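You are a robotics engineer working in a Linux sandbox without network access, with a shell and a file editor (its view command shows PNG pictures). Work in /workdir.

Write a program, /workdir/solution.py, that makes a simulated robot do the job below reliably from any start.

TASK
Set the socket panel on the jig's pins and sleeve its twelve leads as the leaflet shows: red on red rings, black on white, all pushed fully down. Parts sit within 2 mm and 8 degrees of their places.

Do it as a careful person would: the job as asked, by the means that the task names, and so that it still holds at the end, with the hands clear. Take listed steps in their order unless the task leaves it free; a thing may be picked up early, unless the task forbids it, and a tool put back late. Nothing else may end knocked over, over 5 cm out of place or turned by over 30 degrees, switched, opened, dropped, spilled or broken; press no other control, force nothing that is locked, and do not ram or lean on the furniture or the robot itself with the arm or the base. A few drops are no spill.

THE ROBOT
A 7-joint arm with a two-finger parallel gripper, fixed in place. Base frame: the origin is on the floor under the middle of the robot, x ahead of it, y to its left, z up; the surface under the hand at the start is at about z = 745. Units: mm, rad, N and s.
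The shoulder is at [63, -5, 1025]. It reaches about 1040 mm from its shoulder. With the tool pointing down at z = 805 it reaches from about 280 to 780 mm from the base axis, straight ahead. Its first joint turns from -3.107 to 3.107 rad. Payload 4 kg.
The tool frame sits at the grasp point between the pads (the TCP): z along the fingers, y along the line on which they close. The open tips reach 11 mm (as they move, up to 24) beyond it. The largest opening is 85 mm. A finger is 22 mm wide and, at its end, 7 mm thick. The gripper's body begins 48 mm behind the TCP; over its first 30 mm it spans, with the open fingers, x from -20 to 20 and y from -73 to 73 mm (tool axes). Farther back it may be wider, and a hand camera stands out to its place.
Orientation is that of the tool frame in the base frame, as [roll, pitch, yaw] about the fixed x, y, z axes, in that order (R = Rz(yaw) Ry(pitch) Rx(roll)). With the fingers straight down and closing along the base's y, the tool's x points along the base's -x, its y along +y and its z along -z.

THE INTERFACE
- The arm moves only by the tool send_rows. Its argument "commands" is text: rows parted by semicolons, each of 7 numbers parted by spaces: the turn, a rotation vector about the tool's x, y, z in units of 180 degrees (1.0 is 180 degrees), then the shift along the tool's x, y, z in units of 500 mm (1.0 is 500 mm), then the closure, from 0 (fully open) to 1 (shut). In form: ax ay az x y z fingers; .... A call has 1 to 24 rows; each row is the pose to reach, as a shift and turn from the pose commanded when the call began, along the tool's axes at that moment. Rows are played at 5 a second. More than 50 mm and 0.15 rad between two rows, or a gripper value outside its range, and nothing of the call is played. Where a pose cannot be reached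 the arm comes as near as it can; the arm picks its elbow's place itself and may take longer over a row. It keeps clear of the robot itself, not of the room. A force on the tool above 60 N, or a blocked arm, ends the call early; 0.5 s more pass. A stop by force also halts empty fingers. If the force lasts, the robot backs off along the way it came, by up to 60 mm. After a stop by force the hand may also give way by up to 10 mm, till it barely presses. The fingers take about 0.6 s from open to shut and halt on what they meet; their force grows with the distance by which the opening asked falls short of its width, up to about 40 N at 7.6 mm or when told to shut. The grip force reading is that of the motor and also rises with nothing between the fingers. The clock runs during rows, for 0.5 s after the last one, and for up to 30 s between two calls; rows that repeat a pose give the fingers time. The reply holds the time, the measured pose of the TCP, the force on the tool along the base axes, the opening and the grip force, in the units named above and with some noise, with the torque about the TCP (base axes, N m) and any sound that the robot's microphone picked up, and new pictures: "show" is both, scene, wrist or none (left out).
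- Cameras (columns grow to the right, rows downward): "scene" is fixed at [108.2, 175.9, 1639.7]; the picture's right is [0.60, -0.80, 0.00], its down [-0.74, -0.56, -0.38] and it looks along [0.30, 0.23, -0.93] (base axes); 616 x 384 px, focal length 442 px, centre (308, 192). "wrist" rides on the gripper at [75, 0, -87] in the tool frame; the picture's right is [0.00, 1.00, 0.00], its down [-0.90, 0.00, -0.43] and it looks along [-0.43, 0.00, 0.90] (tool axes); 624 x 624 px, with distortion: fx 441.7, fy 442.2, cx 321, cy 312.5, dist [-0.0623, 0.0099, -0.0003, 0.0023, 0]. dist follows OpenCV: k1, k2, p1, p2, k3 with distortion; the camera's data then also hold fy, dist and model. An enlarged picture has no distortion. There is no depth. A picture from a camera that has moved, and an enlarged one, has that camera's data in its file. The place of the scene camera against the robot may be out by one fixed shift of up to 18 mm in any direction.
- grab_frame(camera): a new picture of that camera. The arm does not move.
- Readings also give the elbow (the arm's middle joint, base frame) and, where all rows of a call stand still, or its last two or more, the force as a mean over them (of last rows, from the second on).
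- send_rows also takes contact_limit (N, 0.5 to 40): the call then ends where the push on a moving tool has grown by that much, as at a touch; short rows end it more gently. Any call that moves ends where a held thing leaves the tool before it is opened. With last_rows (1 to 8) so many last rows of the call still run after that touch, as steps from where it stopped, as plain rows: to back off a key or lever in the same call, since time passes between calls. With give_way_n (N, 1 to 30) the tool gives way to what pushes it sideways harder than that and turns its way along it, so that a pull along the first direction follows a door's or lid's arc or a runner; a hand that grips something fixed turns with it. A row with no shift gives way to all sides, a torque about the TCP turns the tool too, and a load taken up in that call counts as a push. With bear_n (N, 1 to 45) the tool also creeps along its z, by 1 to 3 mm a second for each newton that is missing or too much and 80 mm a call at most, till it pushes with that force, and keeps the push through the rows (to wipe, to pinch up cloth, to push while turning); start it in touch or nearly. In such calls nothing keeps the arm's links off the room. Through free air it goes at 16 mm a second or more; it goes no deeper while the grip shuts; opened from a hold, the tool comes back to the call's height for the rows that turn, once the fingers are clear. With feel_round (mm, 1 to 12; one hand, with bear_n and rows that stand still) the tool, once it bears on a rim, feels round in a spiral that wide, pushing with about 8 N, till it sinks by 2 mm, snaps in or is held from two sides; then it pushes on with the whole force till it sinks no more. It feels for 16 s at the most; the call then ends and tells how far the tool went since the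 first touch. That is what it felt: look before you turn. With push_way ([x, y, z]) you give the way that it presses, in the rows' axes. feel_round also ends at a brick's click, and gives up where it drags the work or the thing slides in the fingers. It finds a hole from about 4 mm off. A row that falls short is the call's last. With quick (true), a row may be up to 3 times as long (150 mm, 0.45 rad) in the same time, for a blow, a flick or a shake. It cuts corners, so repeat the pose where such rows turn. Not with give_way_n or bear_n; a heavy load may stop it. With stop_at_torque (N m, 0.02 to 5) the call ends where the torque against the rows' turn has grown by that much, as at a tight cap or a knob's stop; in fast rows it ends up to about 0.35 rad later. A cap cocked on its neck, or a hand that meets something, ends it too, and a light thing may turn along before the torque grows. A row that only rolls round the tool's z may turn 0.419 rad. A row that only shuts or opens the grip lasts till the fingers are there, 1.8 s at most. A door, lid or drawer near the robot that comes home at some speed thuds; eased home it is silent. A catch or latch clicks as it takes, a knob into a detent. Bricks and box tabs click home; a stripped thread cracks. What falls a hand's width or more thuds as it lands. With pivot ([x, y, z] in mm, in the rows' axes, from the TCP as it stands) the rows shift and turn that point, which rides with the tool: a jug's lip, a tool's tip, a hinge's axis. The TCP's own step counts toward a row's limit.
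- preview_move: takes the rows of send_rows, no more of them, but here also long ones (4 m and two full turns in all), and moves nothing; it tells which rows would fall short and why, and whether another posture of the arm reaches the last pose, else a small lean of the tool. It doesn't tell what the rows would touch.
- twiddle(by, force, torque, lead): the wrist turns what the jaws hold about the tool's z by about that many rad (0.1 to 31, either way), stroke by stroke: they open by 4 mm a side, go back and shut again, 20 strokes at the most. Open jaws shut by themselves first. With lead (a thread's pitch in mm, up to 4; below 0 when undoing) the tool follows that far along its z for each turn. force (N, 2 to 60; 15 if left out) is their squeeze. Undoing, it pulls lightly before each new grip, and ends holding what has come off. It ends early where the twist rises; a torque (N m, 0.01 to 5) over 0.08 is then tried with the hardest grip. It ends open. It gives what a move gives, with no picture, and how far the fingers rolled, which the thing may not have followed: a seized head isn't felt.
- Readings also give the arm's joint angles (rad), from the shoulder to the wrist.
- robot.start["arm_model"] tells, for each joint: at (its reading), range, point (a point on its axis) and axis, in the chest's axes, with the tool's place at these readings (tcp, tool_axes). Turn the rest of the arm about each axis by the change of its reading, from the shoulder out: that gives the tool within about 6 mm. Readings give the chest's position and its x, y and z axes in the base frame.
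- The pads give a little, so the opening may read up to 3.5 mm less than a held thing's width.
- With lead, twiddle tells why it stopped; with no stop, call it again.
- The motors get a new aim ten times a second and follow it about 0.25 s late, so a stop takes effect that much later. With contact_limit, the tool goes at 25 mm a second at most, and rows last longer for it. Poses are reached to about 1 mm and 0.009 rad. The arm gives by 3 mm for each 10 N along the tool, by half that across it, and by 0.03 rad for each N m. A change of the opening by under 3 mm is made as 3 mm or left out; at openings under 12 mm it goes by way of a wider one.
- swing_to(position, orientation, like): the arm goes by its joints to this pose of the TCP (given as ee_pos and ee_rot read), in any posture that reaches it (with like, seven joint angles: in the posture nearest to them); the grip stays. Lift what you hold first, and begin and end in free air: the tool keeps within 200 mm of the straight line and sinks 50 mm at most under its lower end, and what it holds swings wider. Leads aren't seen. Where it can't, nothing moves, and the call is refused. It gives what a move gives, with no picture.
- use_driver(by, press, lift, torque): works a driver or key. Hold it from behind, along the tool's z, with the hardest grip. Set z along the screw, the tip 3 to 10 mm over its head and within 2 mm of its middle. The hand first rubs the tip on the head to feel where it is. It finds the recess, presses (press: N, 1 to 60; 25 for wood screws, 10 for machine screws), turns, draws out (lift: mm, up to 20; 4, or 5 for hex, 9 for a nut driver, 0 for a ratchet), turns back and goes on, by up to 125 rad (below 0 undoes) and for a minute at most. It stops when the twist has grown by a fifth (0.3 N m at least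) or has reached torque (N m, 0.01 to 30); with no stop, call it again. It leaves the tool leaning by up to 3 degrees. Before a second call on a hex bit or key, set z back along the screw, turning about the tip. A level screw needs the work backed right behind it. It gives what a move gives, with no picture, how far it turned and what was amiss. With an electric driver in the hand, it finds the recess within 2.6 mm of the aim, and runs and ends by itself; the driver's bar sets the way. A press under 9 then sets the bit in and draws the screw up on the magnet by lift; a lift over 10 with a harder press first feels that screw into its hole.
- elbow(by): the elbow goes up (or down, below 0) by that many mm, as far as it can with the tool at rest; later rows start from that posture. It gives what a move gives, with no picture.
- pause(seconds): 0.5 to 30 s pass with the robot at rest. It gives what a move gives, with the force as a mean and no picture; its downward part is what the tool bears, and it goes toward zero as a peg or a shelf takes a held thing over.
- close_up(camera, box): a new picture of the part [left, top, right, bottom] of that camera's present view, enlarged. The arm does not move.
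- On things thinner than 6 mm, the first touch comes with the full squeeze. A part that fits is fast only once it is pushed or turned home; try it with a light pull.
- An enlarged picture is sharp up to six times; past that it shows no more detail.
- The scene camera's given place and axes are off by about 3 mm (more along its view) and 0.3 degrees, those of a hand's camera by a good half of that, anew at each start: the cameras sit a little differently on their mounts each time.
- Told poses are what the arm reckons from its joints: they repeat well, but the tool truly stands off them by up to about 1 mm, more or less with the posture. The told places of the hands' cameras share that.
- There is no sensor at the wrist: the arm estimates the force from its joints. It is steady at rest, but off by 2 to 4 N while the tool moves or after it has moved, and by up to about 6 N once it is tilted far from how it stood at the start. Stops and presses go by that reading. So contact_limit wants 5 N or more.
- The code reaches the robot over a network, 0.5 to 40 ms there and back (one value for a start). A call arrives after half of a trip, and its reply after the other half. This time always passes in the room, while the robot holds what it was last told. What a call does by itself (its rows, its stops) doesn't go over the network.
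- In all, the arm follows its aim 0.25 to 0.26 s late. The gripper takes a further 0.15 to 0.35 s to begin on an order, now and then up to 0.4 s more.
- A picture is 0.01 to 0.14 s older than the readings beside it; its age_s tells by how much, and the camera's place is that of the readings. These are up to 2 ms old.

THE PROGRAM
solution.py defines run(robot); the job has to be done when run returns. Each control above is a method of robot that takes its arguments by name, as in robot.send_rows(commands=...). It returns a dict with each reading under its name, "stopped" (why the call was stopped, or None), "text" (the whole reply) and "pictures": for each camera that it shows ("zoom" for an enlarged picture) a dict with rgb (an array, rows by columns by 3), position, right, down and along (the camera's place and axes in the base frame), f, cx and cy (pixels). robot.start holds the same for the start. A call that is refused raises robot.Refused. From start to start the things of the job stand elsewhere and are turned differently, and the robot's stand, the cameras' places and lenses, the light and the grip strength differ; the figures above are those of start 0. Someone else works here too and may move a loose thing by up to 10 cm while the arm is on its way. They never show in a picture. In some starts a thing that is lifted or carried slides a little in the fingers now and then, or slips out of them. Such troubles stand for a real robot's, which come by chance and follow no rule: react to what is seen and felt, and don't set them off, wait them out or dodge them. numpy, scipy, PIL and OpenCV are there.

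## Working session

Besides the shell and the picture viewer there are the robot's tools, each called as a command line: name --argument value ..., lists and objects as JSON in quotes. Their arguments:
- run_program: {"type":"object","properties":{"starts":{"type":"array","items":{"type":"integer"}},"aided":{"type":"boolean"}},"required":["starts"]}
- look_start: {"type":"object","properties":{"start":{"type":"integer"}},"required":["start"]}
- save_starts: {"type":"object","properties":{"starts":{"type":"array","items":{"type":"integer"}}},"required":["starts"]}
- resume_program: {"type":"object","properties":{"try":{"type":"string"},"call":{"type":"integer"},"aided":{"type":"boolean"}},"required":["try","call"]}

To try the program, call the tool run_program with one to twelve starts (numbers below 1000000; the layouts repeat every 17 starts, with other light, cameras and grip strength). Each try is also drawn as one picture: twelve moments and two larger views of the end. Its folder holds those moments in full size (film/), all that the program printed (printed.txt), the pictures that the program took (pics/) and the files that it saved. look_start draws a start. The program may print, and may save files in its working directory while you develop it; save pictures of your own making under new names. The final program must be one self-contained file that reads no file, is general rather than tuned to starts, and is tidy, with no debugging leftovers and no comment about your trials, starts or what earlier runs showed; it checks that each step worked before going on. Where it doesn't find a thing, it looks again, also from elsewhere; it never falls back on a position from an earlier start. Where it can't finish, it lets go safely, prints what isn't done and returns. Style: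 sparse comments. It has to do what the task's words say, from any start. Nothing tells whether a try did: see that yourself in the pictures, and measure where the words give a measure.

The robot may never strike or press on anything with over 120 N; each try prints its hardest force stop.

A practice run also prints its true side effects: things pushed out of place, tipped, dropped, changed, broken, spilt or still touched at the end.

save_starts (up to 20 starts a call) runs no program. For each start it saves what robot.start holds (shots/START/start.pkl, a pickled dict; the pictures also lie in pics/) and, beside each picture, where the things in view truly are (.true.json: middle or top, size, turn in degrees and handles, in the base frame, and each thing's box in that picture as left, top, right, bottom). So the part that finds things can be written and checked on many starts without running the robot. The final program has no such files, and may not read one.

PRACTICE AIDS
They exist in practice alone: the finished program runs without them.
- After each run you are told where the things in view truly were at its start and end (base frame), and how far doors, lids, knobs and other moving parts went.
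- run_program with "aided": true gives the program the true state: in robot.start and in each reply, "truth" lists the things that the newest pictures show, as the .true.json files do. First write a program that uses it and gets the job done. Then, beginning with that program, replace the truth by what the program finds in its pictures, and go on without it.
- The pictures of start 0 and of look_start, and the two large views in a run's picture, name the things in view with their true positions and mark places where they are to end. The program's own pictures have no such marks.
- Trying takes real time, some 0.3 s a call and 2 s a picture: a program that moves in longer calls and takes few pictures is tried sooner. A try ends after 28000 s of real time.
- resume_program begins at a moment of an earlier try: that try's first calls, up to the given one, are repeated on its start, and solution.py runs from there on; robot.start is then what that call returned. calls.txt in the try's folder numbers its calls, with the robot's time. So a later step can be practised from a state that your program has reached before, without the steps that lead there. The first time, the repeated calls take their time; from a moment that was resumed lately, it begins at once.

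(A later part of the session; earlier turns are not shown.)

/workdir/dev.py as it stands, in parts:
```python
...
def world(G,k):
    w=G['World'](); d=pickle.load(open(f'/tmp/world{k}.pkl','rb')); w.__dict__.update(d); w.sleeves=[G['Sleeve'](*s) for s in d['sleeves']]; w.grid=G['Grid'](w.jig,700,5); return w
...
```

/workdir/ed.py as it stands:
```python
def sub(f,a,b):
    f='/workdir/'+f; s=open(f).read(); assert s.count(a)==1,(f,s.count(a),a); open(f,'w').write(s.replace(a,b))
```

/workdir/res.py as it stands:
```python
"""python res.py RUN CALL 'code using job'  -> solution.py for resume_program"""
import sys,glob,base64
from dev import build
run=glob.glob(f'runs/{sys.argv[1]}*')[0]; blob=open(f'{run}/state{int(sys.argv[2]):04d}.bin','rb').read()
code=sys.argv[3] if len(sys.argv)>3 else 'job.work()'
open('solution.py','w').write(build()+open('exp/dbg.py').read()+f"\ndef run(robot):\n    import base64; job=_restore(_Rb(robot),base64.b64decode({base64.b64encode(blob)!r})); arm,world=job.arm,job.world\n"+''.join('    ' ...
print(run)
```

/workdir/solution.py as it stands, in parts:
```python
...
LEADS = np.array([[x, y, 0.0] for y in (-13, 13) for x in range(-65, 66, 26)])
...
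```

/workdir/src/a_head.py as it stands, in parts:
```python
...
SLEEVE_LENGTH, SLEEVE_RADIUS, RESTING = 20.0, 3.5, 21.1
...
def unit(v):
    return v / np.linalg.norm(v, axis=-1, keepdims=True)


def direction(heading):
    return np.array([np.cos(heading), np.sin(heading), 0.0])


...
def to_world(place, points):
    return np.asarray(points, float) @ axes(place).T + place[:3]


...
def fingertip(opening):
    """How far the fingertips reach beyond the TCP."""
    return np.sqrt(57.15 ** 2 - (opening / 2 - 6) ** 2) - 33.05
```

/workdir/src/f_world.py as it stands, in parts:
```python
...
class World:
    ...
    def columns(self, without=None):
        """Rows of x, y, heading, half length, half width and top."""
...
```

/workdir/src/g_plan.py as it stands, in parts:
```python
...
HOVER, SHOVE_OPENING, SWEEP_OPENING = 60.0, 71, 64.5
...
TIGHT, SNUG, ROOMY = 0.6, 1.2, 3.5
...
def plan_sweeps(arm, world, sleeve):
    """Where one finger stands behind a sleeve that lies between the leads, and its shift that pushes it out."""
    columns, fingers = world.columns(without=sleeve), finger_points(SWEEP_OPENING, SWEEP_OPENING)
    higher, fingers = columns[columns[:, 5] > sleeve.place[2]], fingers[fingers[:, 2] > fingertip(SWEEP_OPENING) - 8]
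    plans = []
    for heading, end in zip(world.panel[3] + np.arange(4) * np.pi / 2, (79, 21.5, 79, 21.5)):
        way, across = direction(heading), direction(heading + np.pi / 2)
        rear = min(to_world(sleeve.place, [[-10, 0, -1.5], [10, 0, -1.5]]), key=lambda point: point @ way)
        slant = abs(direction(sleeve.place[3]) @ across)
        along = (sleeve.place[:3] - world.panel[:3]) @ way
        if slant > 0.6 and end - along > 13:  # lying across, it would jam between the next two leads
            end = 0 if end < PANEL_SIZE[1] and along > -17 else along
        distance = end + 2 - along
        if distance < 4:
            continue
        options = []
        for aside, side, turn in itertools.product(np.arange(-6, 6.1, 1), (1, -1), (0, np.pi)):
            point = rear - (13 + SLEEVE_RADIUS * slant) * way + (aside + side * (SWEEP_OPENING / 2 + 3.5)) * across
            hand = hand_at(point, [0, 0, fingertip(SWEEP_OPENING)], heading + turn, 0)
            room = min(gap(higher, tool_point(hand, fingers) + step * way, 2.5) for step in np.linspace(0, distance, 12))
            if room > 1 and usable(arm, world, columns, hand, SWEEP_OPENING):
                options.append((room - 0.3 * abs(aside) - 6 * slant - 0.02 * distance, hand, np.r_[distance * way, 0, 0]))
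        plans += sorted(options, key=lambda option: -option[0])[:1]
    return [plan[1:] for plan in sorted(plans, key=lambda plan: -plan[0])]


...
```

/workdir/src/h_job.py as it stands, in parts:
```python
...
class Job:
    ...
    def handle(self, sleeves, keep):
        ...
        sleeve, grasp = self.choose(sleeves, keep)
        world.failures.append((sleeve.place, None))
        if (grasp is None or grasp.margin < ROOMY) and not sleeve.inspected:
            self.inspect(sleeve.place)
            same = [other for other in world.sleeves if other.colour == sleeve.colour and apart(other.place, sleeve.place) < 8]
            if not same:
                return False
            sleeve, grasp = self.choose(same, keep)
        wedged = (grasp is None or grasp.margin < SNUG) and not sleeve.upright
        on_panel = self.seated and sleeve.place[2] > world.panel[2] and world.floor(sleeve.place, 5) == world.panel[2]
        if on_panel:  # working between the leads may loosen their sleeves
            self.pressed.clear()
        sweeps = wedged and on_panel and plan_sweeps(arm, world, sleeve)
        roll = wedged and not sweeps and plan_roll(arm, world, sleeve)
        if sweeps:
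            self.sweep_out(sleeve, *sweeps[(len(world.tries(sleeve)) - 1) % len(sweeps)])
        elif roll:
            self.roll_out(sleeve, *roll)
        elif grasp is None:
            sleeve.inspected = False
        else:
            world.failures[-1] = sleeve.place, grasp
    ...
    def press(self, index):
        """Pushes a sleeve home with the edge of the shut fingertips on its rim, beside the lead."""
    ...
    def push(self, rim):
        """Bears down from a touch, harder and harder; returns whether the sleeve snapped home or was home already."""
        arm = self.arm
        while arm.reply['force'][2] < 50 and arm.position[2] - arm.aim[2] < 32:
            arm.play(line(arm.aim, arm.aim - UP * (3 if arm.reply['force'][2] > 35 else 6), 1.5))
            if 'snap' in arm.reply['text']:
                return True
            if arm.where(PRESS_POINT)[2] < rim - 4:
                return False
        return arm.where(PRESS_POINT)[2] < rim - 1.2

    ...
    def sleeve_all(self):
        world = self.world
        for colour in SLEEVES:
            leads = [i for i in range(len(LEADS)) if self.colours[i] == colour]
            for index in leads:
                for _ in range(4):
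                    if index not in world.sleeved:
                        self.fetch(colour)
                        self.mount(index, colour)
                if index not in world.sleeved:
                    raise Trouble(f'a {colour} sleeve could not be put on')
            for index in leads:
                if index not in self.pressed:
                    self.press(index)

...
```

View /workdir/runs/061_start309/film.png

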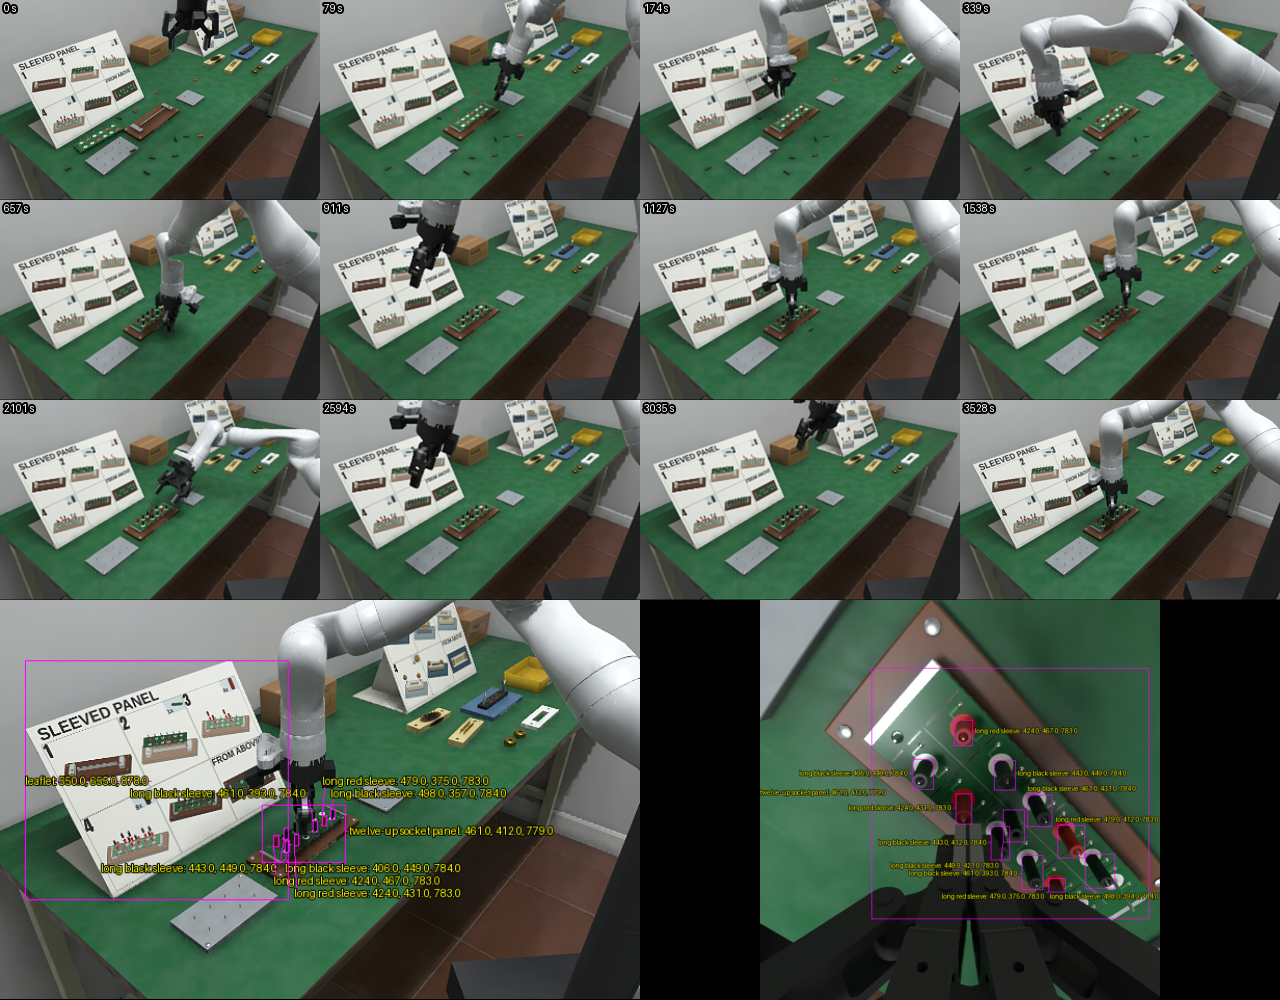

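```bash
cd /workdir && sed -n 144,284p runs/061_start309/trace.txt | grep -v "   q \|fit.* white\|fit.* ring" | cut -c1-130 | head -50; ls runs/061_start309/pics | grep wrist.png | sort -n | awk -F_ '$1>780 && $1<900' | tr '\n' ' '
```

```text
  check_leads -> [0, 1, 2, 3, 4, 5, 6, 7, 8, 9, 10] [1, 4, 6, 9]
[1226s #755] survey
[1238s #765] inspect [462.09, 410.66, 770.0, 5.5, 0.0]
[1250s #768] search black
 [1250s #768] survey
 [1261s #777] inspect [430.25, 442.46, 770.0]
 [1273s #780] inspect [493.93, 378.86, 770.0]
[1276s #783] inspect [449.55, 421.96, 782.35, 2.36, 1.57]
[1280s #786] inspect [449.53, 421.95, 782.81, 0.26, 1.57]
[1283s #789] inspect [449.32, 421.8, 782.82, 1.31, 1.57]
[1286s #792] search black
 [1286s #792] survey
 [1298s #801] inspect [430.25, 442.46, 770.0]
 [1310s #804] inspect [493.93, 378.86, 770.0]
[1314s #807] inspect [548.44, 249.91, 748.5, 0.78, 0.0]
[1317s #810] inspect [449.88, 422.03, 782.21, 2.36, 1.57]
[1321s #813] search black
 [1321s #813] survey
 [1333s #822] inspect [468.82, 427.85, 776.48, 2.63, 0.0]
 [1345s #825] inspect [430.25, 442.46, 770.0]
 [1348s #828] inspect [493.93, 378.86, 770.0]
[1351s #831] inspect [449.66, 422.02, 782.17, 2.36, 1.57]
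[1354s #834] inspect [449.24, 421.85, 782.83, 1.31, 1.57]
[1357s #837] inspect [449.33, 421.81, 782.97, 1.31, 1.57]
[1360s #840] inspect [449.3, 421.82, 782.98, 1.31, 1.57]
[1363s #843] search black
 [1363s #843] survey
 [1375s #852] inspect [430.25, 442.46, 770.0]
[1385s #855] sweep_out black[457.5, 425.4, 776.3, 0.6] [454.23, 461.8, 792.56, 10.21, 0.0] [-21.01, -21.1, 0.0, 0.0, 0.0]
 [1396s #859] sight black[457.5, 425.4, 776.3, 0.6]
    fit77 black 0.43 [462.13, 429.85, 776.34, 0.62, 0.0] moved [0.22, 0.22, 0.0, -0.02, 0.0]
 [1396s #860] inspect [447.01, 414.86, 776.34, 0.61, 0.0]
[1405s #865] search black
 [1405s #865] survey
 [1416s #874] inspect [430.25, 442.46, 770.0]
 [1428s #877] inspect [493.93, 378.86, 770.0]
[1431s #880] inspect [449.51, 422.06, 782.56, 2.36, 1.57]
[1434s #883] inspect [449.02, 422.15, 783.01, 1.31, 1.57]
[1437s #886] inspect [449.27, 422.05, 783.23, 1.31, 1.57]
[1440s #889] inspect [449.2, 421.85, 783.07, 1.31, 1.57]
[1443s #892] inspect [449.28, 422.29, 783.09, 1.31, 1.57]
[1446s #895] inspect [449.19, 422.23, 783.07, 1.31, 1.57]
[1448s #898] inspect [449.13, 422.18, 783.09, 2.1, 1.57]
[1451s #901] inspect [449.15, 422.17, 783.1, 1.31, 1.57]
[1454s #904] inspect [449.13, 422.15, 783.0, 1.31, 1.57]
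[1457s #907] inspect [449.54, 422.08, 782.95, 1.31, 1.57]
[1460s #910] inspect [449.5, 421.99, 782.95, 1.31, 1.57]
[1463s #913] inspect [449.61, 422.07, 782.96, 1.31, 1.57]
Trouble: no black sleeve could be taken
815_wrist.png 819_wrist.png 822_wrist.png 825_wrist.png 829_wrist.png 832_wrist.png 835_wrist.png 838_wrist.png 841_wrist.png 844_wrist.png 847_wrist.png 850_wrist.png 853_wrist.png 856_wrist.png 859_wrist.png 862_wrist.png 865_wrist.png 868_wrist.png 872_wrist.png 875_wrist.png 878_wrist.png 881_wrist.png 884_wrist.png 887_wrist.png 890_wrist.png 893_wrist.png 896_wrist.png 899_wrist.png 
```

```bash
cd /workdir && python - <<'E'
from ed import sub
sub('src/g_plan.py','''    higher, fingers = columns[columns[:, 5] > sleeve.place[2]], fingers[fingers[:, 2] > fingertip(SWEEP_OPENING) - 8]
''','''    low = np.r_[sleeve.place[:2], world.panel[2] + 2]
    higher, fingers = columns[columns[:, 5] > low[2]], fingers[fingers[:, 2] > fingertip(SWEEP_OPENING) - 8]
''')
sub('src/g_plan.py','''        rear = min(to_world(sleeve.place, [[-10, 0, -1.5], [10, 0, -1.5]]), key=lambda point: point @ way)
        slant = abs(direction(sleeve.place[3]) @ across)
        along = (sleeve.place[:3] - world.panel[:3]) @ way
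''','''        half = SLEEVE_RADIUS * way if sleeve.upright else SLEEVE_LENGTH / 2 * direction(sleeve.place[3])
        rear = min(low - half, low + half, key=lambda point: point @ way)
        slant, along = abs(unit(half) @ across), (low - world.panel[:3]) @ way
''')
sub('src/g_plan.py','''Where one finger stands behind a sleeve that lies between the leads''','''Where one finger goes behind a sleeve that is between the leads''')
sub('src/h_job.py','''        wedged = (grasp is None or grasp.margin < SNUG) and not sleeve.upright
''','''        wedged = grasp is None or grasp.margin < SNUG
''')
sub('src/h_job.py','''        roll = wedged and not sweeps and plan_roll''','''        roll = wedged and not sweeps and not sleeve.upright and plan_roll''')
sub('src/h_job.py','''(3 if arm.reply['force'][2] > 35 else 6), 1.5)''','''(2 if arm.reply['force'][2] > 33 else 6), 1.5)''')
E
grep -n "push ->" -B3 runs/051_start30[6-9]/trace.txt | grep -c HEARD; ls runs/061_start309/state078*.bin runs/061_start309/state077*.bin; sed -n 783p runs/061_start309/calls.txt; wc -l runs/061_start309/calls.txt; grep -n "#783\]" runs/061_start309/trace.txt; grep -n " 1276\.\| 1275\.\| 1277\." runs/061_start309/calls.txt
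```

```text
48
runs/061_start309/state0783.bin
runs/061_start309/state0786.bin
runs/061_start309/state0789.bin
783 1276.5 s grab_frame
2327 runs/061_start309/calls.txt
157:[1276s #783] inspect [449.55, 421.96, 782.35, 2.36, 1.57]
781:781 1275.0 s preview_move
782:782 1276.5 s send_rows
783:783 1276.5 s grab_framels: cannot access 'runs/061_start309/state077*.bin': No such file or directory
```

```bash
cd /workdir && python res.py 061_start309 783 'arm.note(robot.start); builtins.print("RES drift",arm.position-arm.aim[:3]); arm.aim,arm.aim_axes=arm.place,arm.axes
for _ in range(2):
    try:
        job.sleeve_all(); job.check_leads(); job.withdraw(); break
    except Trouble as e: print(f"Trouble: {e}"); job.stand_clear(); job.check_leads(); job.survey()
job.report()'
```

```text
runs/061_start309
```

resume_program --try "061_start309" --call 783

```text
start 309: the program ran to its end; ended at 1592 s after 221 calls; force stops 0; side effects: none; picture: runs/062_start309/film.png
truly, at the start (base frame, mm): twelve-up socket panel middle [382.0, 601.0, 763.0], turned 129.0 degrees; long black sleeve middle [246.0, 687.0, 749.0], turned 29.0 degrees; long black sleeve middle [350.0, 340.0, 749.0], turned -84.0 degrees; long black sleeve middle [269.0, 427.0, 748.0], turned 162.0 degrees; long black sleeve middle [273.0, 352.0, 749.0], turned -172.0 degrees; long black sleeve middle [297.0, 488.0, 758.0], turned 33.0 degrees; long black sleeve middle [209.0, 448.0, 749.0], turned -37.0 degrees; long black sleeve middle [363.0, 301.0, 749.0], turned 5.0 degrees; long black sleeve middle [486.0, 538.0, 749.0], turned -30.0 degrees; long red sleeve middle [756.0, 189.0, 749.0], turned -162.0 degrees; long red sleeve middle [530.0, 480.0, 749.0], turned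 113.0 degrees; long red sleeve middle [663.0, 381.0, 749.0], turned -95.0 degrees; long red sleeve middle [361.0, 250.0, 749.0], turned 7.0 degrees
truly, at the end (base frame, mm): 
RES drift [ 0.17  0.68 -0.06]
Not done: 0 leads are bare and 4 sleeves are not pushed home.
```

```bash
cd /workdir && grep "sweep_out\|take_sleeve\|roll_out\|Trouble\|STOP\|check_leads ->\|mount\|HEARD\|push ->" runs/062_start309/trace.txt | cut -c1-150 | head -50
```

```text
   push -> True w 0.0
   push -> True w 0.0
   push -> True w 0.0
   push -> True w 0.0
[1356s #849] sweep_out black^[449.5, 421.7, 782.7, 1.3] [435.19, 384.04, 792.4, 8.64, 0.0] [-46.7, 46.79, 0.0, 0.0, 0.0]
[1405s #876] sweep_out black^[405.5, 468.4, 782.7, 2.9] [421.96, 428.67, 792.42, 7.07, 0.0] [16.42, 16.42, 0.0, 0.0, 0.0]
[1430s #890] take_sleeve black[456.0, 519.3, 748.5, 1.1] G(turn180 t-30 a6.5 s0 o16.0 m4.5)
  take_sleeve -> True w 6.7
[1456s #903] mount 11 black
   HEARD ['heard: snap'] snap
   push -> True w 0.0
   HEARD ['heard: snap'] snap
   push -> True w 0.0
   HEARD ['heard: snap'] snap
   push -> True w 0.0
   HEARD ['heard: snap'] snap
   push -> True w 0.0
   HEARD ['heard: snap'] snap
   push -> True w 0.0
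   HEARD ['heard: snap'] snap
   push -> True w 0.0
   HEARD ['heard: snap'] snap
   push -> True w 0.0
   HEARD ['heard: snap'] snap
   push -> True w 0.0
  check_leads -> [0, 1, 2, 3, 4, 5, 6, 7, 8, 9, 10, 11] [0, 2, 3, 5, 7, 8, 10, 11]
```

```bash
cd /workdir && python - <<'E'
from ed import sub
sub('src/h_job.py','''            leads = [i for i in range(len(LEADS)) if self.colours[i] == colour]
            for index in leads:
                for _ in range(4):''','''            for index in [i for i in range(len(LEADS)) if self.colours[i] == colour]:
                for _ in range(4):''')
sub('src/h_job.py','''            for index in leads:
                if index not in self.pressed:
                    self.press(index)
''','''            for index in sorted(world.sleeved - self.pressed):
                self.press(index)
''')
E
rm -rf keep/src_063; cp -r src keep/src_063; cat src/*.py exp/dbg.py > solution.py && python -m pyflakes solution.py | head -5
```

```text
python3.13: No module named pyflakes
```

run_program --starts '[312,313,314,315,316,317]'

```text
start 312: the program ran to its end; ended at 1065 s after 668 calls; force stops 0; side effects: none; picture: runs/063_start312/film.png
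truly, at the start (base frame, mm): twelve-up socket panel middle [384.0, 446.0, 763.0], turned -42.0 degrees; long black sleeve middle [256.0, 503.0, 749.0], turned -6.0 degrees; long black sleeve middle [474.0, 460.0, 749.0], turned -170.0 degrees; long black sleeve middle [547.0, 273.0, 749.0], turned 174.0 degrees; long black sleeve middle [360.0, 375.0, 749.0], turned 25.0 degrees; long black sleeve middle [483.0, 508.0, 761.0], turned -59.0 degrees; long black sleeve middle [367.0, 563.0, 759.0], turned 70.0 degrees; long black sleeve middle [523.0, 476.0, 761.0], turned 90.0 degrees; long black sleeve middle [570.0, 425.0, 760.0], turned 171.0 degrees; long red sleeve middle [518.0, 315.0, 749.0], turned -141.0 degrees; long red sleeve middle [545.0, 348.0, 749.0], turned 62.0 degrees; long red sleeve middle [695.0, 390.0, 749.0], turned -97.0 degrees; long red sleeve middle [572.0, 480.0, 761.0], turned -110.0 degrees
truly, at the end (base frame, mm):

start 313: the program ran to its end; ended at 1235 s after 755 calls; force stops 0; side effects: none; picture: runs/063_start313/film.png
truly, at the start (base frame, mm): twelve-up socket panel middle [347.0, 300.0, 763.0], turned -55.0 degrees; long black sleeve middle [244.0, 422.0, 749.0], turned -63.0 degrees; long black sleeve middle [256.0, 509.0, 749.0], turned 97.0 degrees; long black sleeve middle [398.0, 381.0, 749.0], turned -154.0 degrees; long black sleeve middle [175.0, 482.0, 749.0], turned -103.0 degrees; long black sleeve middle [307.0, 545.0, 759.0], turned 24.0 degrees; long black sleeve middle [603.0, 301.0, 748.0], turned -59.0 degrees; long red sleeve middle [523.0, 432.0, 749.0], turned 54.0 degrees; long red sleeve middle [419.0, 345.0, 749.0], turned 14.0 degrees; long red sleeve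 middle [618.0, 212.0, 759.0], turned -160.0 degrees; long red sleeve middle [520.0, 341.0, 761.0], turned -120.0 degrees; leaflet middle [587.0, 594.0, 878.0], turned -33.0 degrees
truly, at the end (base frame, mm):

start 314: the program ran to its end; ended at 7356 s after 4872 calls; force stops 0; side effects: none; picture: runs/063_start314/film.png
truly, at the start (base frame, mm): twelve-up socket panel middle [310.0, 354.0, 763.0], turned 151.0 degrees; long black sleeve middle [352.0, 613.0, 749.0], turned -10.0 degrees; long black sleeve middle [309.0, 464.0, 749.0], turned 88.0 degrees; long black sleeve middle [329.0, 491.0, 761.0], turned -152.0 degrees; long black sleeve middle [427.0, 361.0, 748.0], turned -114.0 degrees; long black sleeve middle [379.0, 389.0, 749.0], turned 119.0 degrees; long black sleeve middle [510.0, 414.0, 761.0], turned -56.0 degrees; long black sleeve middle [319.0, 760.0, 749.0], turned -132.0 degrees; long black sleeve middle [282.0, 740.0, 749.0], turned -116.0 degrees; long red sleeve middle [570.0, 400.0, 749.0], turned 79.0 degrees; long red sleeve middle [642.0, 301.0, 749.0], turned 137.0 degrees; long red sleeve middle [433.0, 234.0, 749.0], turned -59.0 degrees; long red sleeve middle [722.0, 278.0, 749.0], turned -99.0 degrees; leaflet middle [540.0, 634.0, 878.0], turned -45.0 degrees
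truly, at the end (base frame, mm): 
Trouble: the arm was stopped: stopped in row 12: the held thing left the tool; the command
Trouble: no black sleeve could be taken.
Trouble: no black sleeve could be taken.
Trouble: no black sleeve could be taken.
Trouble: no black sleeve could be taken.
Trouble: no black sleeve could be taken.
Trouble: no black sleeve could be taken.
Trouble: no black sleeve could be taken.
Trouble: no black sleeve could be taken.
Trouble: no black sleeve could be taken.
Trouble: no black sleeve could be taken.
Trouble: no black sleeve could be taken.
Trouble: no black sleeve could be taken.
Trouble: no black sleeve could be taken.
Trouble: no black sleeve could be taken.
Trouble: no black sleeve could be taken.
Not done: 1 leads are bare and 11 sleeves are not pushed home.

start 315: the program ran to its end; ended at 1082 s after 696 calls; force stops 0; side effects: none; picture: runs/063_start315/film.png
truly, at the start (base frame, mm): twelve-up socket panel middle [338.0, 333.0, 763.0], turned -55.0 degrees; long black sleeve middle [356.0, 477.0, 761.0], turned 47.0 degrees; long black sleeve middle [408.0, 554.0, 749.0], turned -171.0 degrees; long black sleeve middle [198.0, 768.0, 749.0], turned 171.0 degrees; long black sleeve middle [392.0, 461.0, 761.0], turned 156.0 degrees; long black sleeve middle [381.0, 582.0, 749.0], turned -140.0 degrees; long black sleeve middle [205.0, 494.0, 749.0], turned 167.0 degrees; long black sleeve middle [422.0, 525.0, 748.0], turned -72.0 degrees; long red sleeve middle [289.0, 464.0, 749.0], turned -99.0 degrees; long red sleeve middle [630.0, 304.0, 748.0], turned 21.0 degrees; long red sleeve middle [418.0, 339.0, 749.0], turned -125.0 degrees; long red sleeve middle [478.0, 474.0, 749.0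], turned -135.0 degrees; leaflet middle [620.0, 516.0, 878.0], turned -46.0 degrees
truly, at the end (base frame, mm):

start 316: the program ran to its end; ended at 942 s after 593 calls; force stops 0; side effects: none; picture: runs/063_start316/film.png
truly, at the start (base frame, mm): twelve-up socket panel middle [452.0, 385.0, 763.0], turned 89.0 degrees; long black sleeve middle [246.0, 602.0, 749.0], turned -15.0 degrees; long black sleeve middle [328.0, 510.0, 749.0], turned 77.0 degrees; long black sleeve middle [598.0, 528.0, 749.0], turned -108.0 degrees; long black sleeve middle [617.0, 286.0, 749.0], turned -92.0 degrees; long black sleeve middle [476.0, 627.0, 749.0], turned -106.0 degrees; long black sleeve middle [304.0, 651.0, 749.0], turned 75.0 degrees; long black sleeve middle [569.0, 586.0, 749.0], turned 137.0 degrees; long black sleeve middle [345.0, 470.0, 748.0], turned -161.0 degrees; long red sleeve middle [565.0, 502.0, 760.0], turned -70.0 degrees; long red sleeve middle [580.0, 230.0, 749.0], turned 161.0 degrees; long red sleeve middle [559.0, 257.0, 749.0], turned 117.0 degrees; long red sleeve middle [651.0, 157.0, 749.0], turned -169.0 degrees
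truly, at the end (base frame, mm): twelve-up socket panel middle [567.0, 447.0, 779.0], turned -45.0 degrees; long black sleeve middle [604.0, 392.0, 783.0], turned -86.0 degrees; long black sleeve middle [567.0, 429.0, 783.0], turned -71.0 degrees; long black sleeve middle [567.0, 465.0, 783.0], turned -85.0 degrees; long black sleeve middle [549.0, 484.0, 783.0], turned -43.0 degrees; long black sleeve middle [623.0, 410.0, 783.0], turned 125.0 degrees; long black sleeve middle [549.0, 447.0, 783.0], turned -96.0 degrees; long black sleeve middle [512.0, 484.0, 783.0], turned -140.0 degrees; long black sleeve middle [604.0, 429.0, 783.0], turned 121.0 degrees; long red sleeve middle [586.0, 447.0, 783.0], turned -118.0 degrees; long red sleeve middle [531.0, 502.0, 783.0], turned -172.0 degrees; long red sleeve middle [586.0, 410.0, 783.0], turned -75.0 degrees; long red sleeve middle [531.0, 465.0, 783.0], turned -85.0 degrees; leaflet middle [637.0, 693.0, 878.0], turned -45.0 degrees

start 317: the program ran to its end; ended at 885 s after 586 calls; force stops 0; side effects: none; picture: runs/063_start317/film.png
truly, at the start (base frame, mm): twelve-up socket panel middle [476.0, 383.0, 763.0], turned -44.0 degrees; long black sleeve middle [297.0, 518.0, 749.0], turned 121.0 degrees; long black sleeve middle [346.0, 505.0, 749.0], turned -151.0 degrees; long black sleeve middle [247.0, 610.0, 749.0], turned 57.0 degrees; long black sleeve middle [481.0, 453.0, 749.0], turned -156.0 degrees; long black sleeve middle [429.0, 677.0, 749.0], turned -160.0 degrees; long black sleeve middle [435.0, 558.0, 759.0], turned 82.0 degrees; long black sleeve middle [717.0, 385.0, 749.0], turned -157.0 degrees; long black sleeve middle [526.0, 241.0, 749.0],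 turned -7.0 degrees; long red sleeve middle [609.0, 214.0, 749.0], turned -6.0 degrees; long red sleeve middle [610.0, 297.0, 749.0], turned -27.0 degrees; long red sleeve middle [547.0, 489.0, 761.0], turned 131.0 degrees; long red sleeve middle [685.0, 247.0, 759.0], turned 57.0 degrees
truly, at the end (base frame, mm):
```

```bash
cd /workdir; for s in 312 313 314 315 316 317; do echo $s snaps $(grep -c HEARD runs/063_start$s/trace.txt) $(grep "check_leads ->" runs/063_start$s/trace.txt | tail -1 | cut -c1-120); done; n=$(grep -n "Trouble" runs/063_start314/trace.txt | head -1 | cut -d: -f1); sed -n "$((n-12)),$((n+220))p" runs/063_start314/trace.txt | grep -v "   q \|fit.* white\|fit.* ring" | cut -c1-150 | head -90
```

```text
312 snaps 12 check_leads -> [0, 1, 2, 3, 4, 5, 6, 7, 8, 9, 10, 11] [0, 1, 2, 3, 4, 5, 6, 7, 8, 9, 10, 11]
313 snaps 12 check_leads -> [0, 1, 2, 3, 4, 5, 6, 7, 8, 9, 10, 11] [0, 1, 2, 3, 4, 5, 6, 7, 8, 9, 10, 11]
314 snaps 11 check_leads -> [0, 1, 2, 3, 4, 5, 6, 7, 8, 9, 10] [0, 1, 2, 3, 4, 5, 6, 7, 8, 9, 10]
315 snaps 12 check_leads -> [0, 1, 2, 3, 4, 5, 6, 7, 8, 9, 10, 11] [0, 1, 2, 3, 4, 5, 6, 7, 8, 9, 10, 11]
316 snaps 12 check_leads -> [0, 1, 2, 3, 4, 5, 6, 7, 8, 9, 10, 11] [0, 1, 2, 3, 4, 5, 6, 7, 8, 9, 10, 11]
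317 snaps 12 check_leads -> [0, 1, 2, 3, 4, 5, 6, 7, 8, 9, 10, 11] [0, 1, 2, 3, 4, 5, 6, 7, 8, 9, 10, 11]
 lower -> h -0.05 True off 0.04 -0.70 w 7.1
[97s #52] inspect [425.69, 446.61, 770.0, 5.5, 0.0]
[109s #60] take_panel G(turn0 t0 a0 s0 o64 m5.0)
 [118s #64] sight_panel [310.45, 354.11, 756.75, 2.63, 0.0, 0.0]
   sight_panel -> [310.24, 354.23, 756.72, 2.63, -0.0, -0.0] w 64.4
 lower -> h 0.30 False off -0.11 0.04 w 64.4
  take_panel -> True w 50.0
[128s #70] set_panel G(turn0 t0 a0 s0 o64 m5.0) [425.26, 447.11, 773.22, 5.5, 0.0]
   STOP send_rows stopped in row 12: the held thing left the tool; the commanded pose is now the measured one
Trouble: the arm was stopped: stopped in row 12: the held thing left the tool; the commanded pose is now the measured one.
[131s #72] stand_clear
[135s #74] survey
[144s #84] search_panel
 [157s #87] inspect [333.88, 393.72, 763.43, 1.64, 0.04, -0.2]
[164s #91] take_panel G(turn0 t0 a0 s0 o64 m5.0)
 [170s #94] sight_panel [333.88, 393.72, 763.43, 1.64, 0.04, -0.2]
   sight_panel -> [333.78, 393.82, 763.76, 1.64, 0.05, -0.2] w 64.4
 lower -> h 0.38 False off -0.16 0.13 w 64.4
  take_panel -> True w 49.1
[181s #100] lay_panel
 lower -> h 4.20 True off -0.27 -0.61 w 49.1
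[196s #108] survey
[208s #119] inspect [426.27, 446.66, 770.0, 5.5, 0.0]
[228s #126] take_panel G(turn0 t0 a0 s0 o64 m5.0)
 [236s #130] sight_panel [328.14, 347.65, 756.75, 2.44, 0.0, 0.0]
   sight_panel -> [327.38, 347.8, 756.65, 2.44, -0.0, -0.0] w 64.4
 lower -> h 0.10 False off -0.05 -0.28 w 64.4
  take_panel -> True w 50.0
[246s #136] set_panel G(turn0 t0 a0 s0 o64 m5.0) [425.41, 446.9, 772.95, 5.5, 0.0]
 [253s #139] sight_panel [425.41, 446.9, 796.95, 5.5, 0.0]
   sight_panel -> [425.13, 447.22, 797.06, 5.5, -0.01, 0.0] w 50.0
 lower -> h -0.19 True off 0.14 0.26 w 50.0
 [260s #144] sight_panel [425.7, 446.99, 772.76, 5.5, 0.0]
   sight_panel -> [425.7, 446.99, 772.77, 5.5, -0.0, 0.0] w 50.0
 [263s #147] sight_panel [425.41, 446.9, 772.95, 5.5, 0.0]
   sight_panel -> [425.76, 447.17, 772.65, 5.5, -0.0, -0.0] w 64.8
  set_panel -> True w 64.8
[263s #148] read_rings
  read_rings -> list12 w 85.2
[270s #155] inspect [425.65, 446.86, 770.0, 5.5, 0.0]
[275s #158] take_sleeve red[641.3, 301.2, 748.5, 0.8] G(turn180 t-30 a6.5 s0 o16.0 m4.5)
 [288s #162] sight red[641.3, 301.2, 748.5, 0.8]
    fit17 red 1.00 [641.87, 301.12, 748.5, 0.83, 0.0] moved [-0.0, -0.0, 0.0, 0.0, 0.0]
   sight -> [641.87, 301.12, 748.5, 0.83, 0.0] w 16.0
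 lower -> h -0.34 True off 0.52 0.18 w 15.6
  take_sleeve -> True w 7.1
[302s #171] mount 1 red
 [315s #175] sight_held red
    fit18 img 1.00 [429.82, 443.28, 817.67, 2.36, 1.55] moved [0.1, -0.02, -0.45, 0.0, -0.02]
    fit19 img 0.00 [429.19, 443.83, 819.42, 2.36, 1.57] moved [0.0, 0.0, 0.0, 0.0, 0.0]
    fit20 img 0.95 [430.27, 442.89, 817.27, 2.36, 1.64] moved [0.02, 0.12, 0.45, 0.0, 0.07]
    fit21 img 1.00 [429.93, 443.18, 817.96, 2.36, 1.55] moved [0.03, 0.05, 0.27, 0.0, -0.02]
   sight_held -> ([-4.98, 0.06, 28.77],1.07) w 7.1
 lower -> h -7.69 False off 0.05 -0.25 w 7.1
[326s #185] take_sleeve red[721.2, 278.2, 748.5, 3.0] G(turn0 t-30 a6.5 s0 o16.0 m4.5)
 [334s #189] sight red[721.2, 278.2, 748.5, 3.0]
    fit24 red 1.00 [721.52, 278.39, 748.5, 2.99, 0.0] moved [-0.0, 0.0, 0.0, -0.0, 0.0]
   sight -> [721.52, 278.39, 748.5, 2.99, 0.0] w 16.0
 lower -> h -0.34 True off 0.54 0.12 w 16.0
  take_sleeve -> True w 7.1
[348s #198] mount 4 red
 [354s #201] sight_held red
    fit25 img 1.00 [481.44, 383.82, 817.66, 2.23, 1.55] moved [0.13, -0.0, -0.36, 0.0, -0.02]
    fit26 img 0.00 [480.85, 384.41, 819.32, 2.23, 1.57] moved [0.0, 0.0, 0.0, 0.0, 0.0]
    fit27 img 0.94 [481.81, 383.37, 817.28, 2.23, 1.64] moved [0.04, 0.14, 0.56, 0.0, 0.07]
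    fit28 img 1.00 [481.53, 383.69, 817.95, 2.23, 1.56] moved [0.07, 0.08, 0.36, 0.0, -0.01]
   sight_held -> ([-4.89, 0.07, 28.77],1.06) w 7.1
 lower -> h -6.08 False off -0.08 -0.04 w 7.1
[366s #211] take_sleeve red[432.6, 234.3, 748.5, 0.6] G(turn0 t-30 a6.5 s0 o16.0 m4.5)
 [375s #215] sight red[432.6, 234.3, 748.5, 0.6]
    fit31 red 1.00 [432.3, 234.35, 748.5, 0.55, 0.0] moved [-0.0, -0.0, 0.0, -0.0, 0.0]
   sight -> [432.3, 234.35, 748.5, 0.55, 0.0] w 16.0
 lower -> h -0.11 True off 0.87 -0.52 w 16.0
  take_sleeve -> True w 7.1
[388s #224] mount 6 red
 [396s #227] sight_held red
    fit32 img 1.00 [411.81, 462.01, 816.65, 2.35, 1.56] moved [0.12, -0.06, -0.85, 0.0, -0.01]
    fit33 img 0.00 [411.16, 462.6, 818.79, 2.35, 1.57] moved [0.0, 0.0, 0.0, 0.0, 0.0]
    fit34 img 1.00 [412.13, 461.69, 817.52, 2.35, 1.56] moved [-0.09, 0.16, 1.32, 0.0, -0.0]
    fit35 img 1.00 [411.92, 461.91, 816.94, 2.35, 1.56] moved [0.05, 0.02, -0.13, 0.0, -0.01]
   sight_held -> ([-5.32, 0.04, 29.0],1.06) w 7.1
 lower -> h -8.41 False off 0.02 0.56 w 7.1
[408s #237] take_sleeve red[569.5, 400.3, 748.5, 2.9] G(turn0 t0 a0 s0 o16.0 m4.5)
 [414s #240] sight red[569.5, 400.3, 748.5, 2.9]
    fit38 red 1.00 [570.37, 400.37, 748.5, 2.94, 0.0] moved [0.0, 0.0, 0.0, -0.0, 0.0]
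   sight -> [570.37, 400.37, 748.5, 2.94, 0.0] w 16.0
 lower -> h -0.24 True off -0.37 -0.03 w 16.0
  take_sleeve -> True w 7.1
[427s #249] lay_down
 lower -> h -0.15 True off -0.68 -0.21 w 7.1
```

View /workdir/runs/063_start314/film.png

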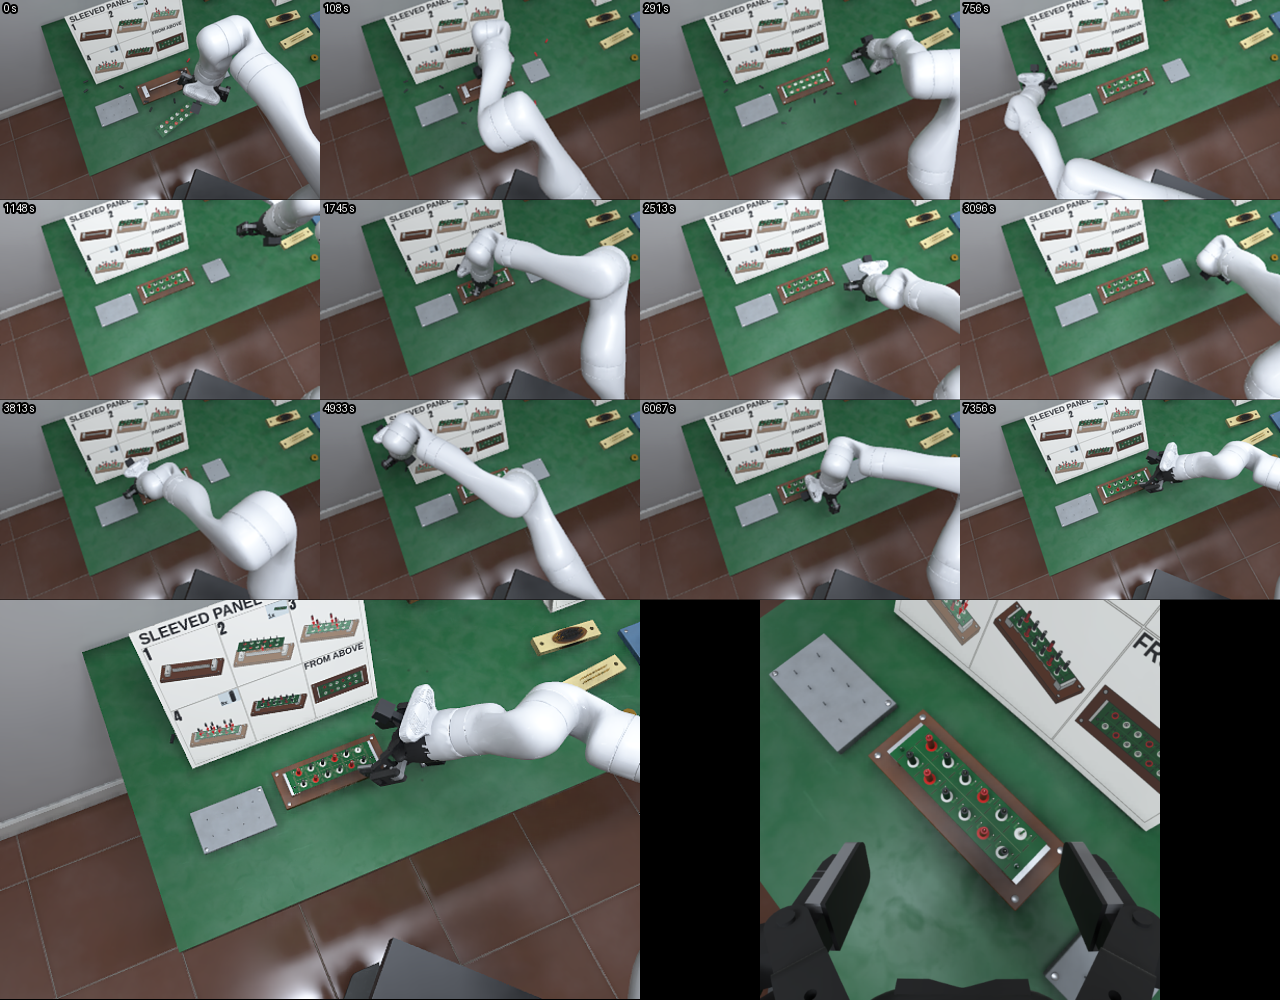

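```bash
cd /workdir && T=runs/063_start314/trace.txt; n=$(grep -n "mount 10" $T | head -1 | cut -d: -f1); sed -n "$n,\$p" $T | grep "^\[\|Trouble\|take_sleeve ->\|^ \[.*inspect" | cut -c1-150 | head -70; grep "take_sleeve black\[3[01].*, 7[0-9][0-9]" $T | head
```

```text
[899s #547] mount 10 black
[914s #559] inspect [368.13, 782.79, 748.5, 0.26, 0.0]
[924s #564] inspect [368.17, 782.83, 748.5, 0.26, 0.0]
[928s #567] inspect [368.12, 782.82, 748.5, 0.26, 0.0]
[931s #570] inspect [367.88, 782.87, 748.5, 0.22, 0.0]
[935s #573] inspect [367.95, 782.86, 748.5, 0.24, 0.0]
[938s #576] inspect [368.1, 783.19, 748.5, 0.24, 0.0]
[942s #579] inspect [368.02, 782.87, 748.5, 0.25, 0.0]
[945s #582] inspect [368.15, 782.9, 748.5, 0.27, 0.0]
[948s #585] inspect [368.18, 782.76, 748.5, 0.26, 0.0]
[952s #588] inspect [368.01, 782.86, 748.5, 0.25, 0.0]
[955s #591] inspect [368.04, 782.86, 748.5, 0.26, 0.0]
[958s #594] inspect [368.15, 782.79, 748.5, 0.26, 0.0]
[962s #597] inspect [368.14, 783.16, 748.5, 0.27, 0.0]
[965s #600] inspect [368.23, 783.46, 748.5, 0.27, 0.0]
[968s #603] inspect [368.15, 783.34, 748.5, 0.27, 0.0]
[972s #606] inspect [368.23, 783.4, 748.5, 0.28, 0.0]
[975s #609] inspect [368.14, 783.02, 748.5, 0.27, 0.0]
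[978s #612] inspect [368.51, 783.14, 748.5, 0.27, 0.0]
[982s #615] inspect [368.57, 783.18, 748.5, 0.27, 0.0]
[985s #618] inspect [368.6, 783.06, 748.5, 0.26, 0.0]
[988s #621] inspect [368.37, 782.83, 748.5, 0.26, 0.0]
[992s #624] inspect [368.29, 782.95, 748.5, 0.26, 0.0]
[995s #627] inspect [368.24, 782.86, 748.5, 0.23, 0.0]
[998s #630] inspect [368.39, 782.97, 748.5, 0.26, 0.0]
[1002s #633] inspect [368.4, 782.95, 748.5, 0.26, 0.0]
[1005s #636] inspect [368.05, 782.9, 748.5, 0.26, 0.0]
[1008s #639] inspect [367.88, 782.86, 748.5, 0.25, 0.0]
[1012s #642] inspect [367.69, 783.09, 748.5, 0.25, 0.0]
[1015s #645] inspect [367.94, 783.03, 748.5, 0.24, 0.0]
Trouble: no black sleeve could be taken.
[1019s #648] stand_clear
[1021s #649] check_leads
[1028s #653] survey
[1040s #663] inspect [425.65, 446.86, 770.0, 5.5, 0.0]
[1052s #666] press 0
[1068s #678] press 2
[1081s #689] press 3
[1093s #699] press 7
[1106s #710] press 8
[1118s #720] press 10
[1131s #731] take_sleeve black[410.3, 147.4, 748.5, 2.3] G(turn0 t-30 a6.5 s0 o16.0 m4.5)
  take_sleeve -> False w 16.0
[1137s #735] inspect [410.28, 147.41, 748.5, 2.35, 0.0]
[1142s #739] search black
 [1154s #748] inspect [367.95, 782.72, 748.5, 0.28, 0.0]
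[1163s #751] inspect [368.55, 782.75, 748.5, 0.25, 0.0]
[1166s #754] inspect [368.08, 782.82, 748.5, 0.24, 0.0]
[1170s #757] inspect [368.24, 783.09, 748.5, 0.26, 0.0]
[1173s #760] inspect [368.14, 782.95, 748.5, 0.24, 0.0]
[1176s #763] inspect [367.91, 783.19, 748.5, 0.27, 0.0]
[1179s #766] inspect [368.15, 783.05, 748.5, 0.26, 0.0]
[1183s #769] inspect [368.16, 782.92, 748.5, 0.25, 0.0]
[1186s #772] inspect [368.11, 782.88, 748.5, 0.24, 0.0]
[1190s #775] inspect [367.69, 783.07, 748.5, 0.25, 0.0]
[1193s #778] inspect [368.23, 782.75, 748.5, 0.24, 0.0]
[1197s #781] inspect [367.95, 782.88, 748.5, 0.26, 0.0]
[1200s #784] inspect [367.94, 782.92, 748.5, 0.26, 0.0]
[1204s #787] inspect [368.04, 782.88, 748.5, 0.24, 0.0]
[1207s #790] inspect [367.97, 783.02, 748.5, 0.25, 0.0]
[1211s #793] inspect [367.8, 782.81, 748.5, 0.26, 0.0]
[1214s #796] inspect [367.92, 782.85, 748.5, 0.27, 0.0]
[1218s #799] inspect [367.82, 782.8, 748.5, 0.22, 0.0]
[1221s #802] inspect [367.88, 782.9, 748.5, 0.23, 0.0]
[1225s #805] inspect [368.26, 783.01, 748.5, 0.24, 0.0]
[1229s #808] inspect [368.1, 783.1, 748.5, 0.26, 0.0]
[1232s #811] inspect [368.29, 783.05, 748.5, 0.26, 0.0]
[1236s #814] inspect [367.97, 783.06, 748.5, 0.24, 0.0]
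[1240s #817] inspect [368.13, 782.85, 748.5, 0.27, 0.0]
[1243s #820] inspect [368.21, 782.85, 748.5, 0.26, 0.0]
[645s #397] take_sleeve black[308.5, 465.5, 748.5, -0.1] G(turn0 t-30 a6.5 s0 o16.0 m4.5)
[731s #449] take_sleeve black[318.8, 759.5, 748.5, 2.4] G(turn246 t40 a-0.5 s0 o30.1 m4.5)
```

```bash
cd /workdir && T=runs/063_start314/trace.txt; n=$(grep -n "take_sleeve black\[318.8" $T | head -1 | cut -d: -f1); sed -n "$((n-6)),$((n+40))p" $T | cut -c1-170; ls runs/063_start314/pics | grep png | sort -n | awk -F_ '$1>440 && $1<570' | tr '\n' ' '
```

```text
    fit81 img 0.89 [429.85, 442.49, 817.65, 2.36, 1.65] moved [-0.01, 0.14, 0.68, 0.0, 0.08]
    fit82 img 1.00 [429.52, 442.78, 818.33, 2.36, 1.56] moved [0.02, 0.08, 0.49, 0.0, -0.01]
   sight_held -> ([-4.55, 0.05, 28.53],1.05) w 7.1
   fit83 ring 0.99 [425.58, 447.5, 772.91, 5.5, 0.0] moved [0.12, -0.13, 0.26, -0.0, 0.0]
 lower -> h -8.33 False off -0.44 0.69 w 7.1
   fit84 ring 0.98 [425.47, 447.38, 772.75, 5.5, 0.0] moved [-0.06, 0.05, -0.16, 0.0, 0.0]
[731s #449] take_sleeve black[318.8, 759.5, 748.5, 2.4] G(turn246 t40 a-0.5 s0 o30.1 m4.5)
 [742s #453] sight black[318.8, 759.5, 748.5, 2.4]
    fit85 black 1.00 [318.5, 759.44, 748.5, 2.41, 0.0] moved [-0.0, -0.0, 0.0, -0.0, 0.0]
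   sight -> [318.5, 759.44, 748.5, 2.41, 0.0] w 29.9
 lower -> h -0.77 True off 0.45 -0.29 w 29.9
  take_sleeve -> False w 29.9
[757s #463] inspect [318.84, 759.5, 748.5, 2.41, 0.0]
   fit86 white 0.00 [425.65, 446.86, 770.0, 5.5, 0.0] moved [0.0, 0.0, 0.0, 0.0, 0.0]
[765s #468] take_sleeve black[427.1, 361.6, 748.5, 2.7] G(turn90 t0 a4 s0 o29.0 m4.0)
 [776s #472] sight black[427.1, 361.6, 748.5, 2.7]
    fit87 black 0.96 [426.9, 361.44, 748.5, 2.73, 0.0] moved [-0.0, 0.01, 0.0, -0.0, 0.0]
   sight -> [426.9, 361.44, 748.5, 2.73, 0.0] w 28.7
 lower -> h -0.76 True off -0.10 -0.08 w 28.7
  take_sleeve -> True w 20.1
[790s #481] lay_down
 lower -> h 0.14 True off -0.56 0.31 w 20.1
[800s #488] take_sleeve black[365.6, 386.9, 748.5, 2.7] G(turn0 t-30 a6.5 s0 o16.0 m4.5)
 [813s #493] sight black[365.6, 386.9, 748.5, 2.7]
    fit88 black 0.94 [365.67, 386.39, 748.5, 2.74, 0.0] moved [0.04, -0.03, 0.0, 0.0, 0.0]
   sight -> [365.67, 386.39, 748.5, 2.74, 0.0] w 16.3
 lower -> h -0.62 True off 0.36 -0.30 w 16.3
  take_sleeve -> True w 6.8
[826s #502] mount 8 black
 [831s #504] sight_held black
    fit89 img 1.00 [448.39, 425.46, 817.67, 2.36, 1.56] moved [0.15, 0.02, -0.57, 0.0, -0.01]
    fit90 img 0.00 [447.71, 425.97, 819.54, 2.36, 1.57] moved [0.0, 0.0, 0.0, 0.0, 0.0]
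    fit91 img 0.94 [448.86, 425.09, 817.31, 2.36, 1.65] moved [0.09, 0.18, 0.37, 0.0, 0.08]
    fit92 img 1.00 [448.5, 425.35, 817.96, 2.36, 1.56] moved [0.08, 0.09, 0.15, 0.0, -0.01]
   sight_held -> ([-5.05, 0.15, 28.91],1.06) w 6.8
   fit93 ring 0.98 [425.19, 447.41, 772.87, 5.5, 0.0] moved [0.07, -0.07, 0.13, -0.0, 0.0]
 lower -> h -6.92 False off -0.35 -0.42 w 6.8
   fit94 ring 1.00 [425.34, 447.68, 772.56, 5.5, 0.0] moved [-0.16, 0.1, -0.32, -0.0, 0.0]
[842s #514] take_sleeve black[281.9, 740.2, 748.5, 2.7] G(turn270 t25 a-2 s0 o29.0 m4.5)
 [852s #518] sight black[281.9, 740.2, 748.5, 2.7]
    fit95 black 0.94 [282.14, 740.06, 748.5, 2.68, 0.0] moved [0.02, -0.0, 0.0, -0.0, 0.0]
   sight -> [282.14, 740.06, 748.5, 2.68, 0.0] w 28.7
 lower -> h -0.70 True off 0.39 0.50 w 28.7
  take_sleeve -> True w 20.1
[865s #527] lay_down
   q [0.65, 0.6, -0.23, 2.11, 0.25, 0.04, 0.04] planned [1.34, 0.7, 0.73, 2.12, -1.61, 0.55, 1.75]
 lower -> h 0.23 True off 0.11 0.08 w 20.1
444_zoom.png 449_zoom.png 461_zoom.png 462_zoom.png 471_zoom.png 476_zoom.png 489_zoom.png 490_zoom.png 498_zoom.png 503_zoom.png 518_wrist.png 523_zoom.png 545_zoom.png 556_zoom.png 557_zoom.png 566_zoom.png 
```

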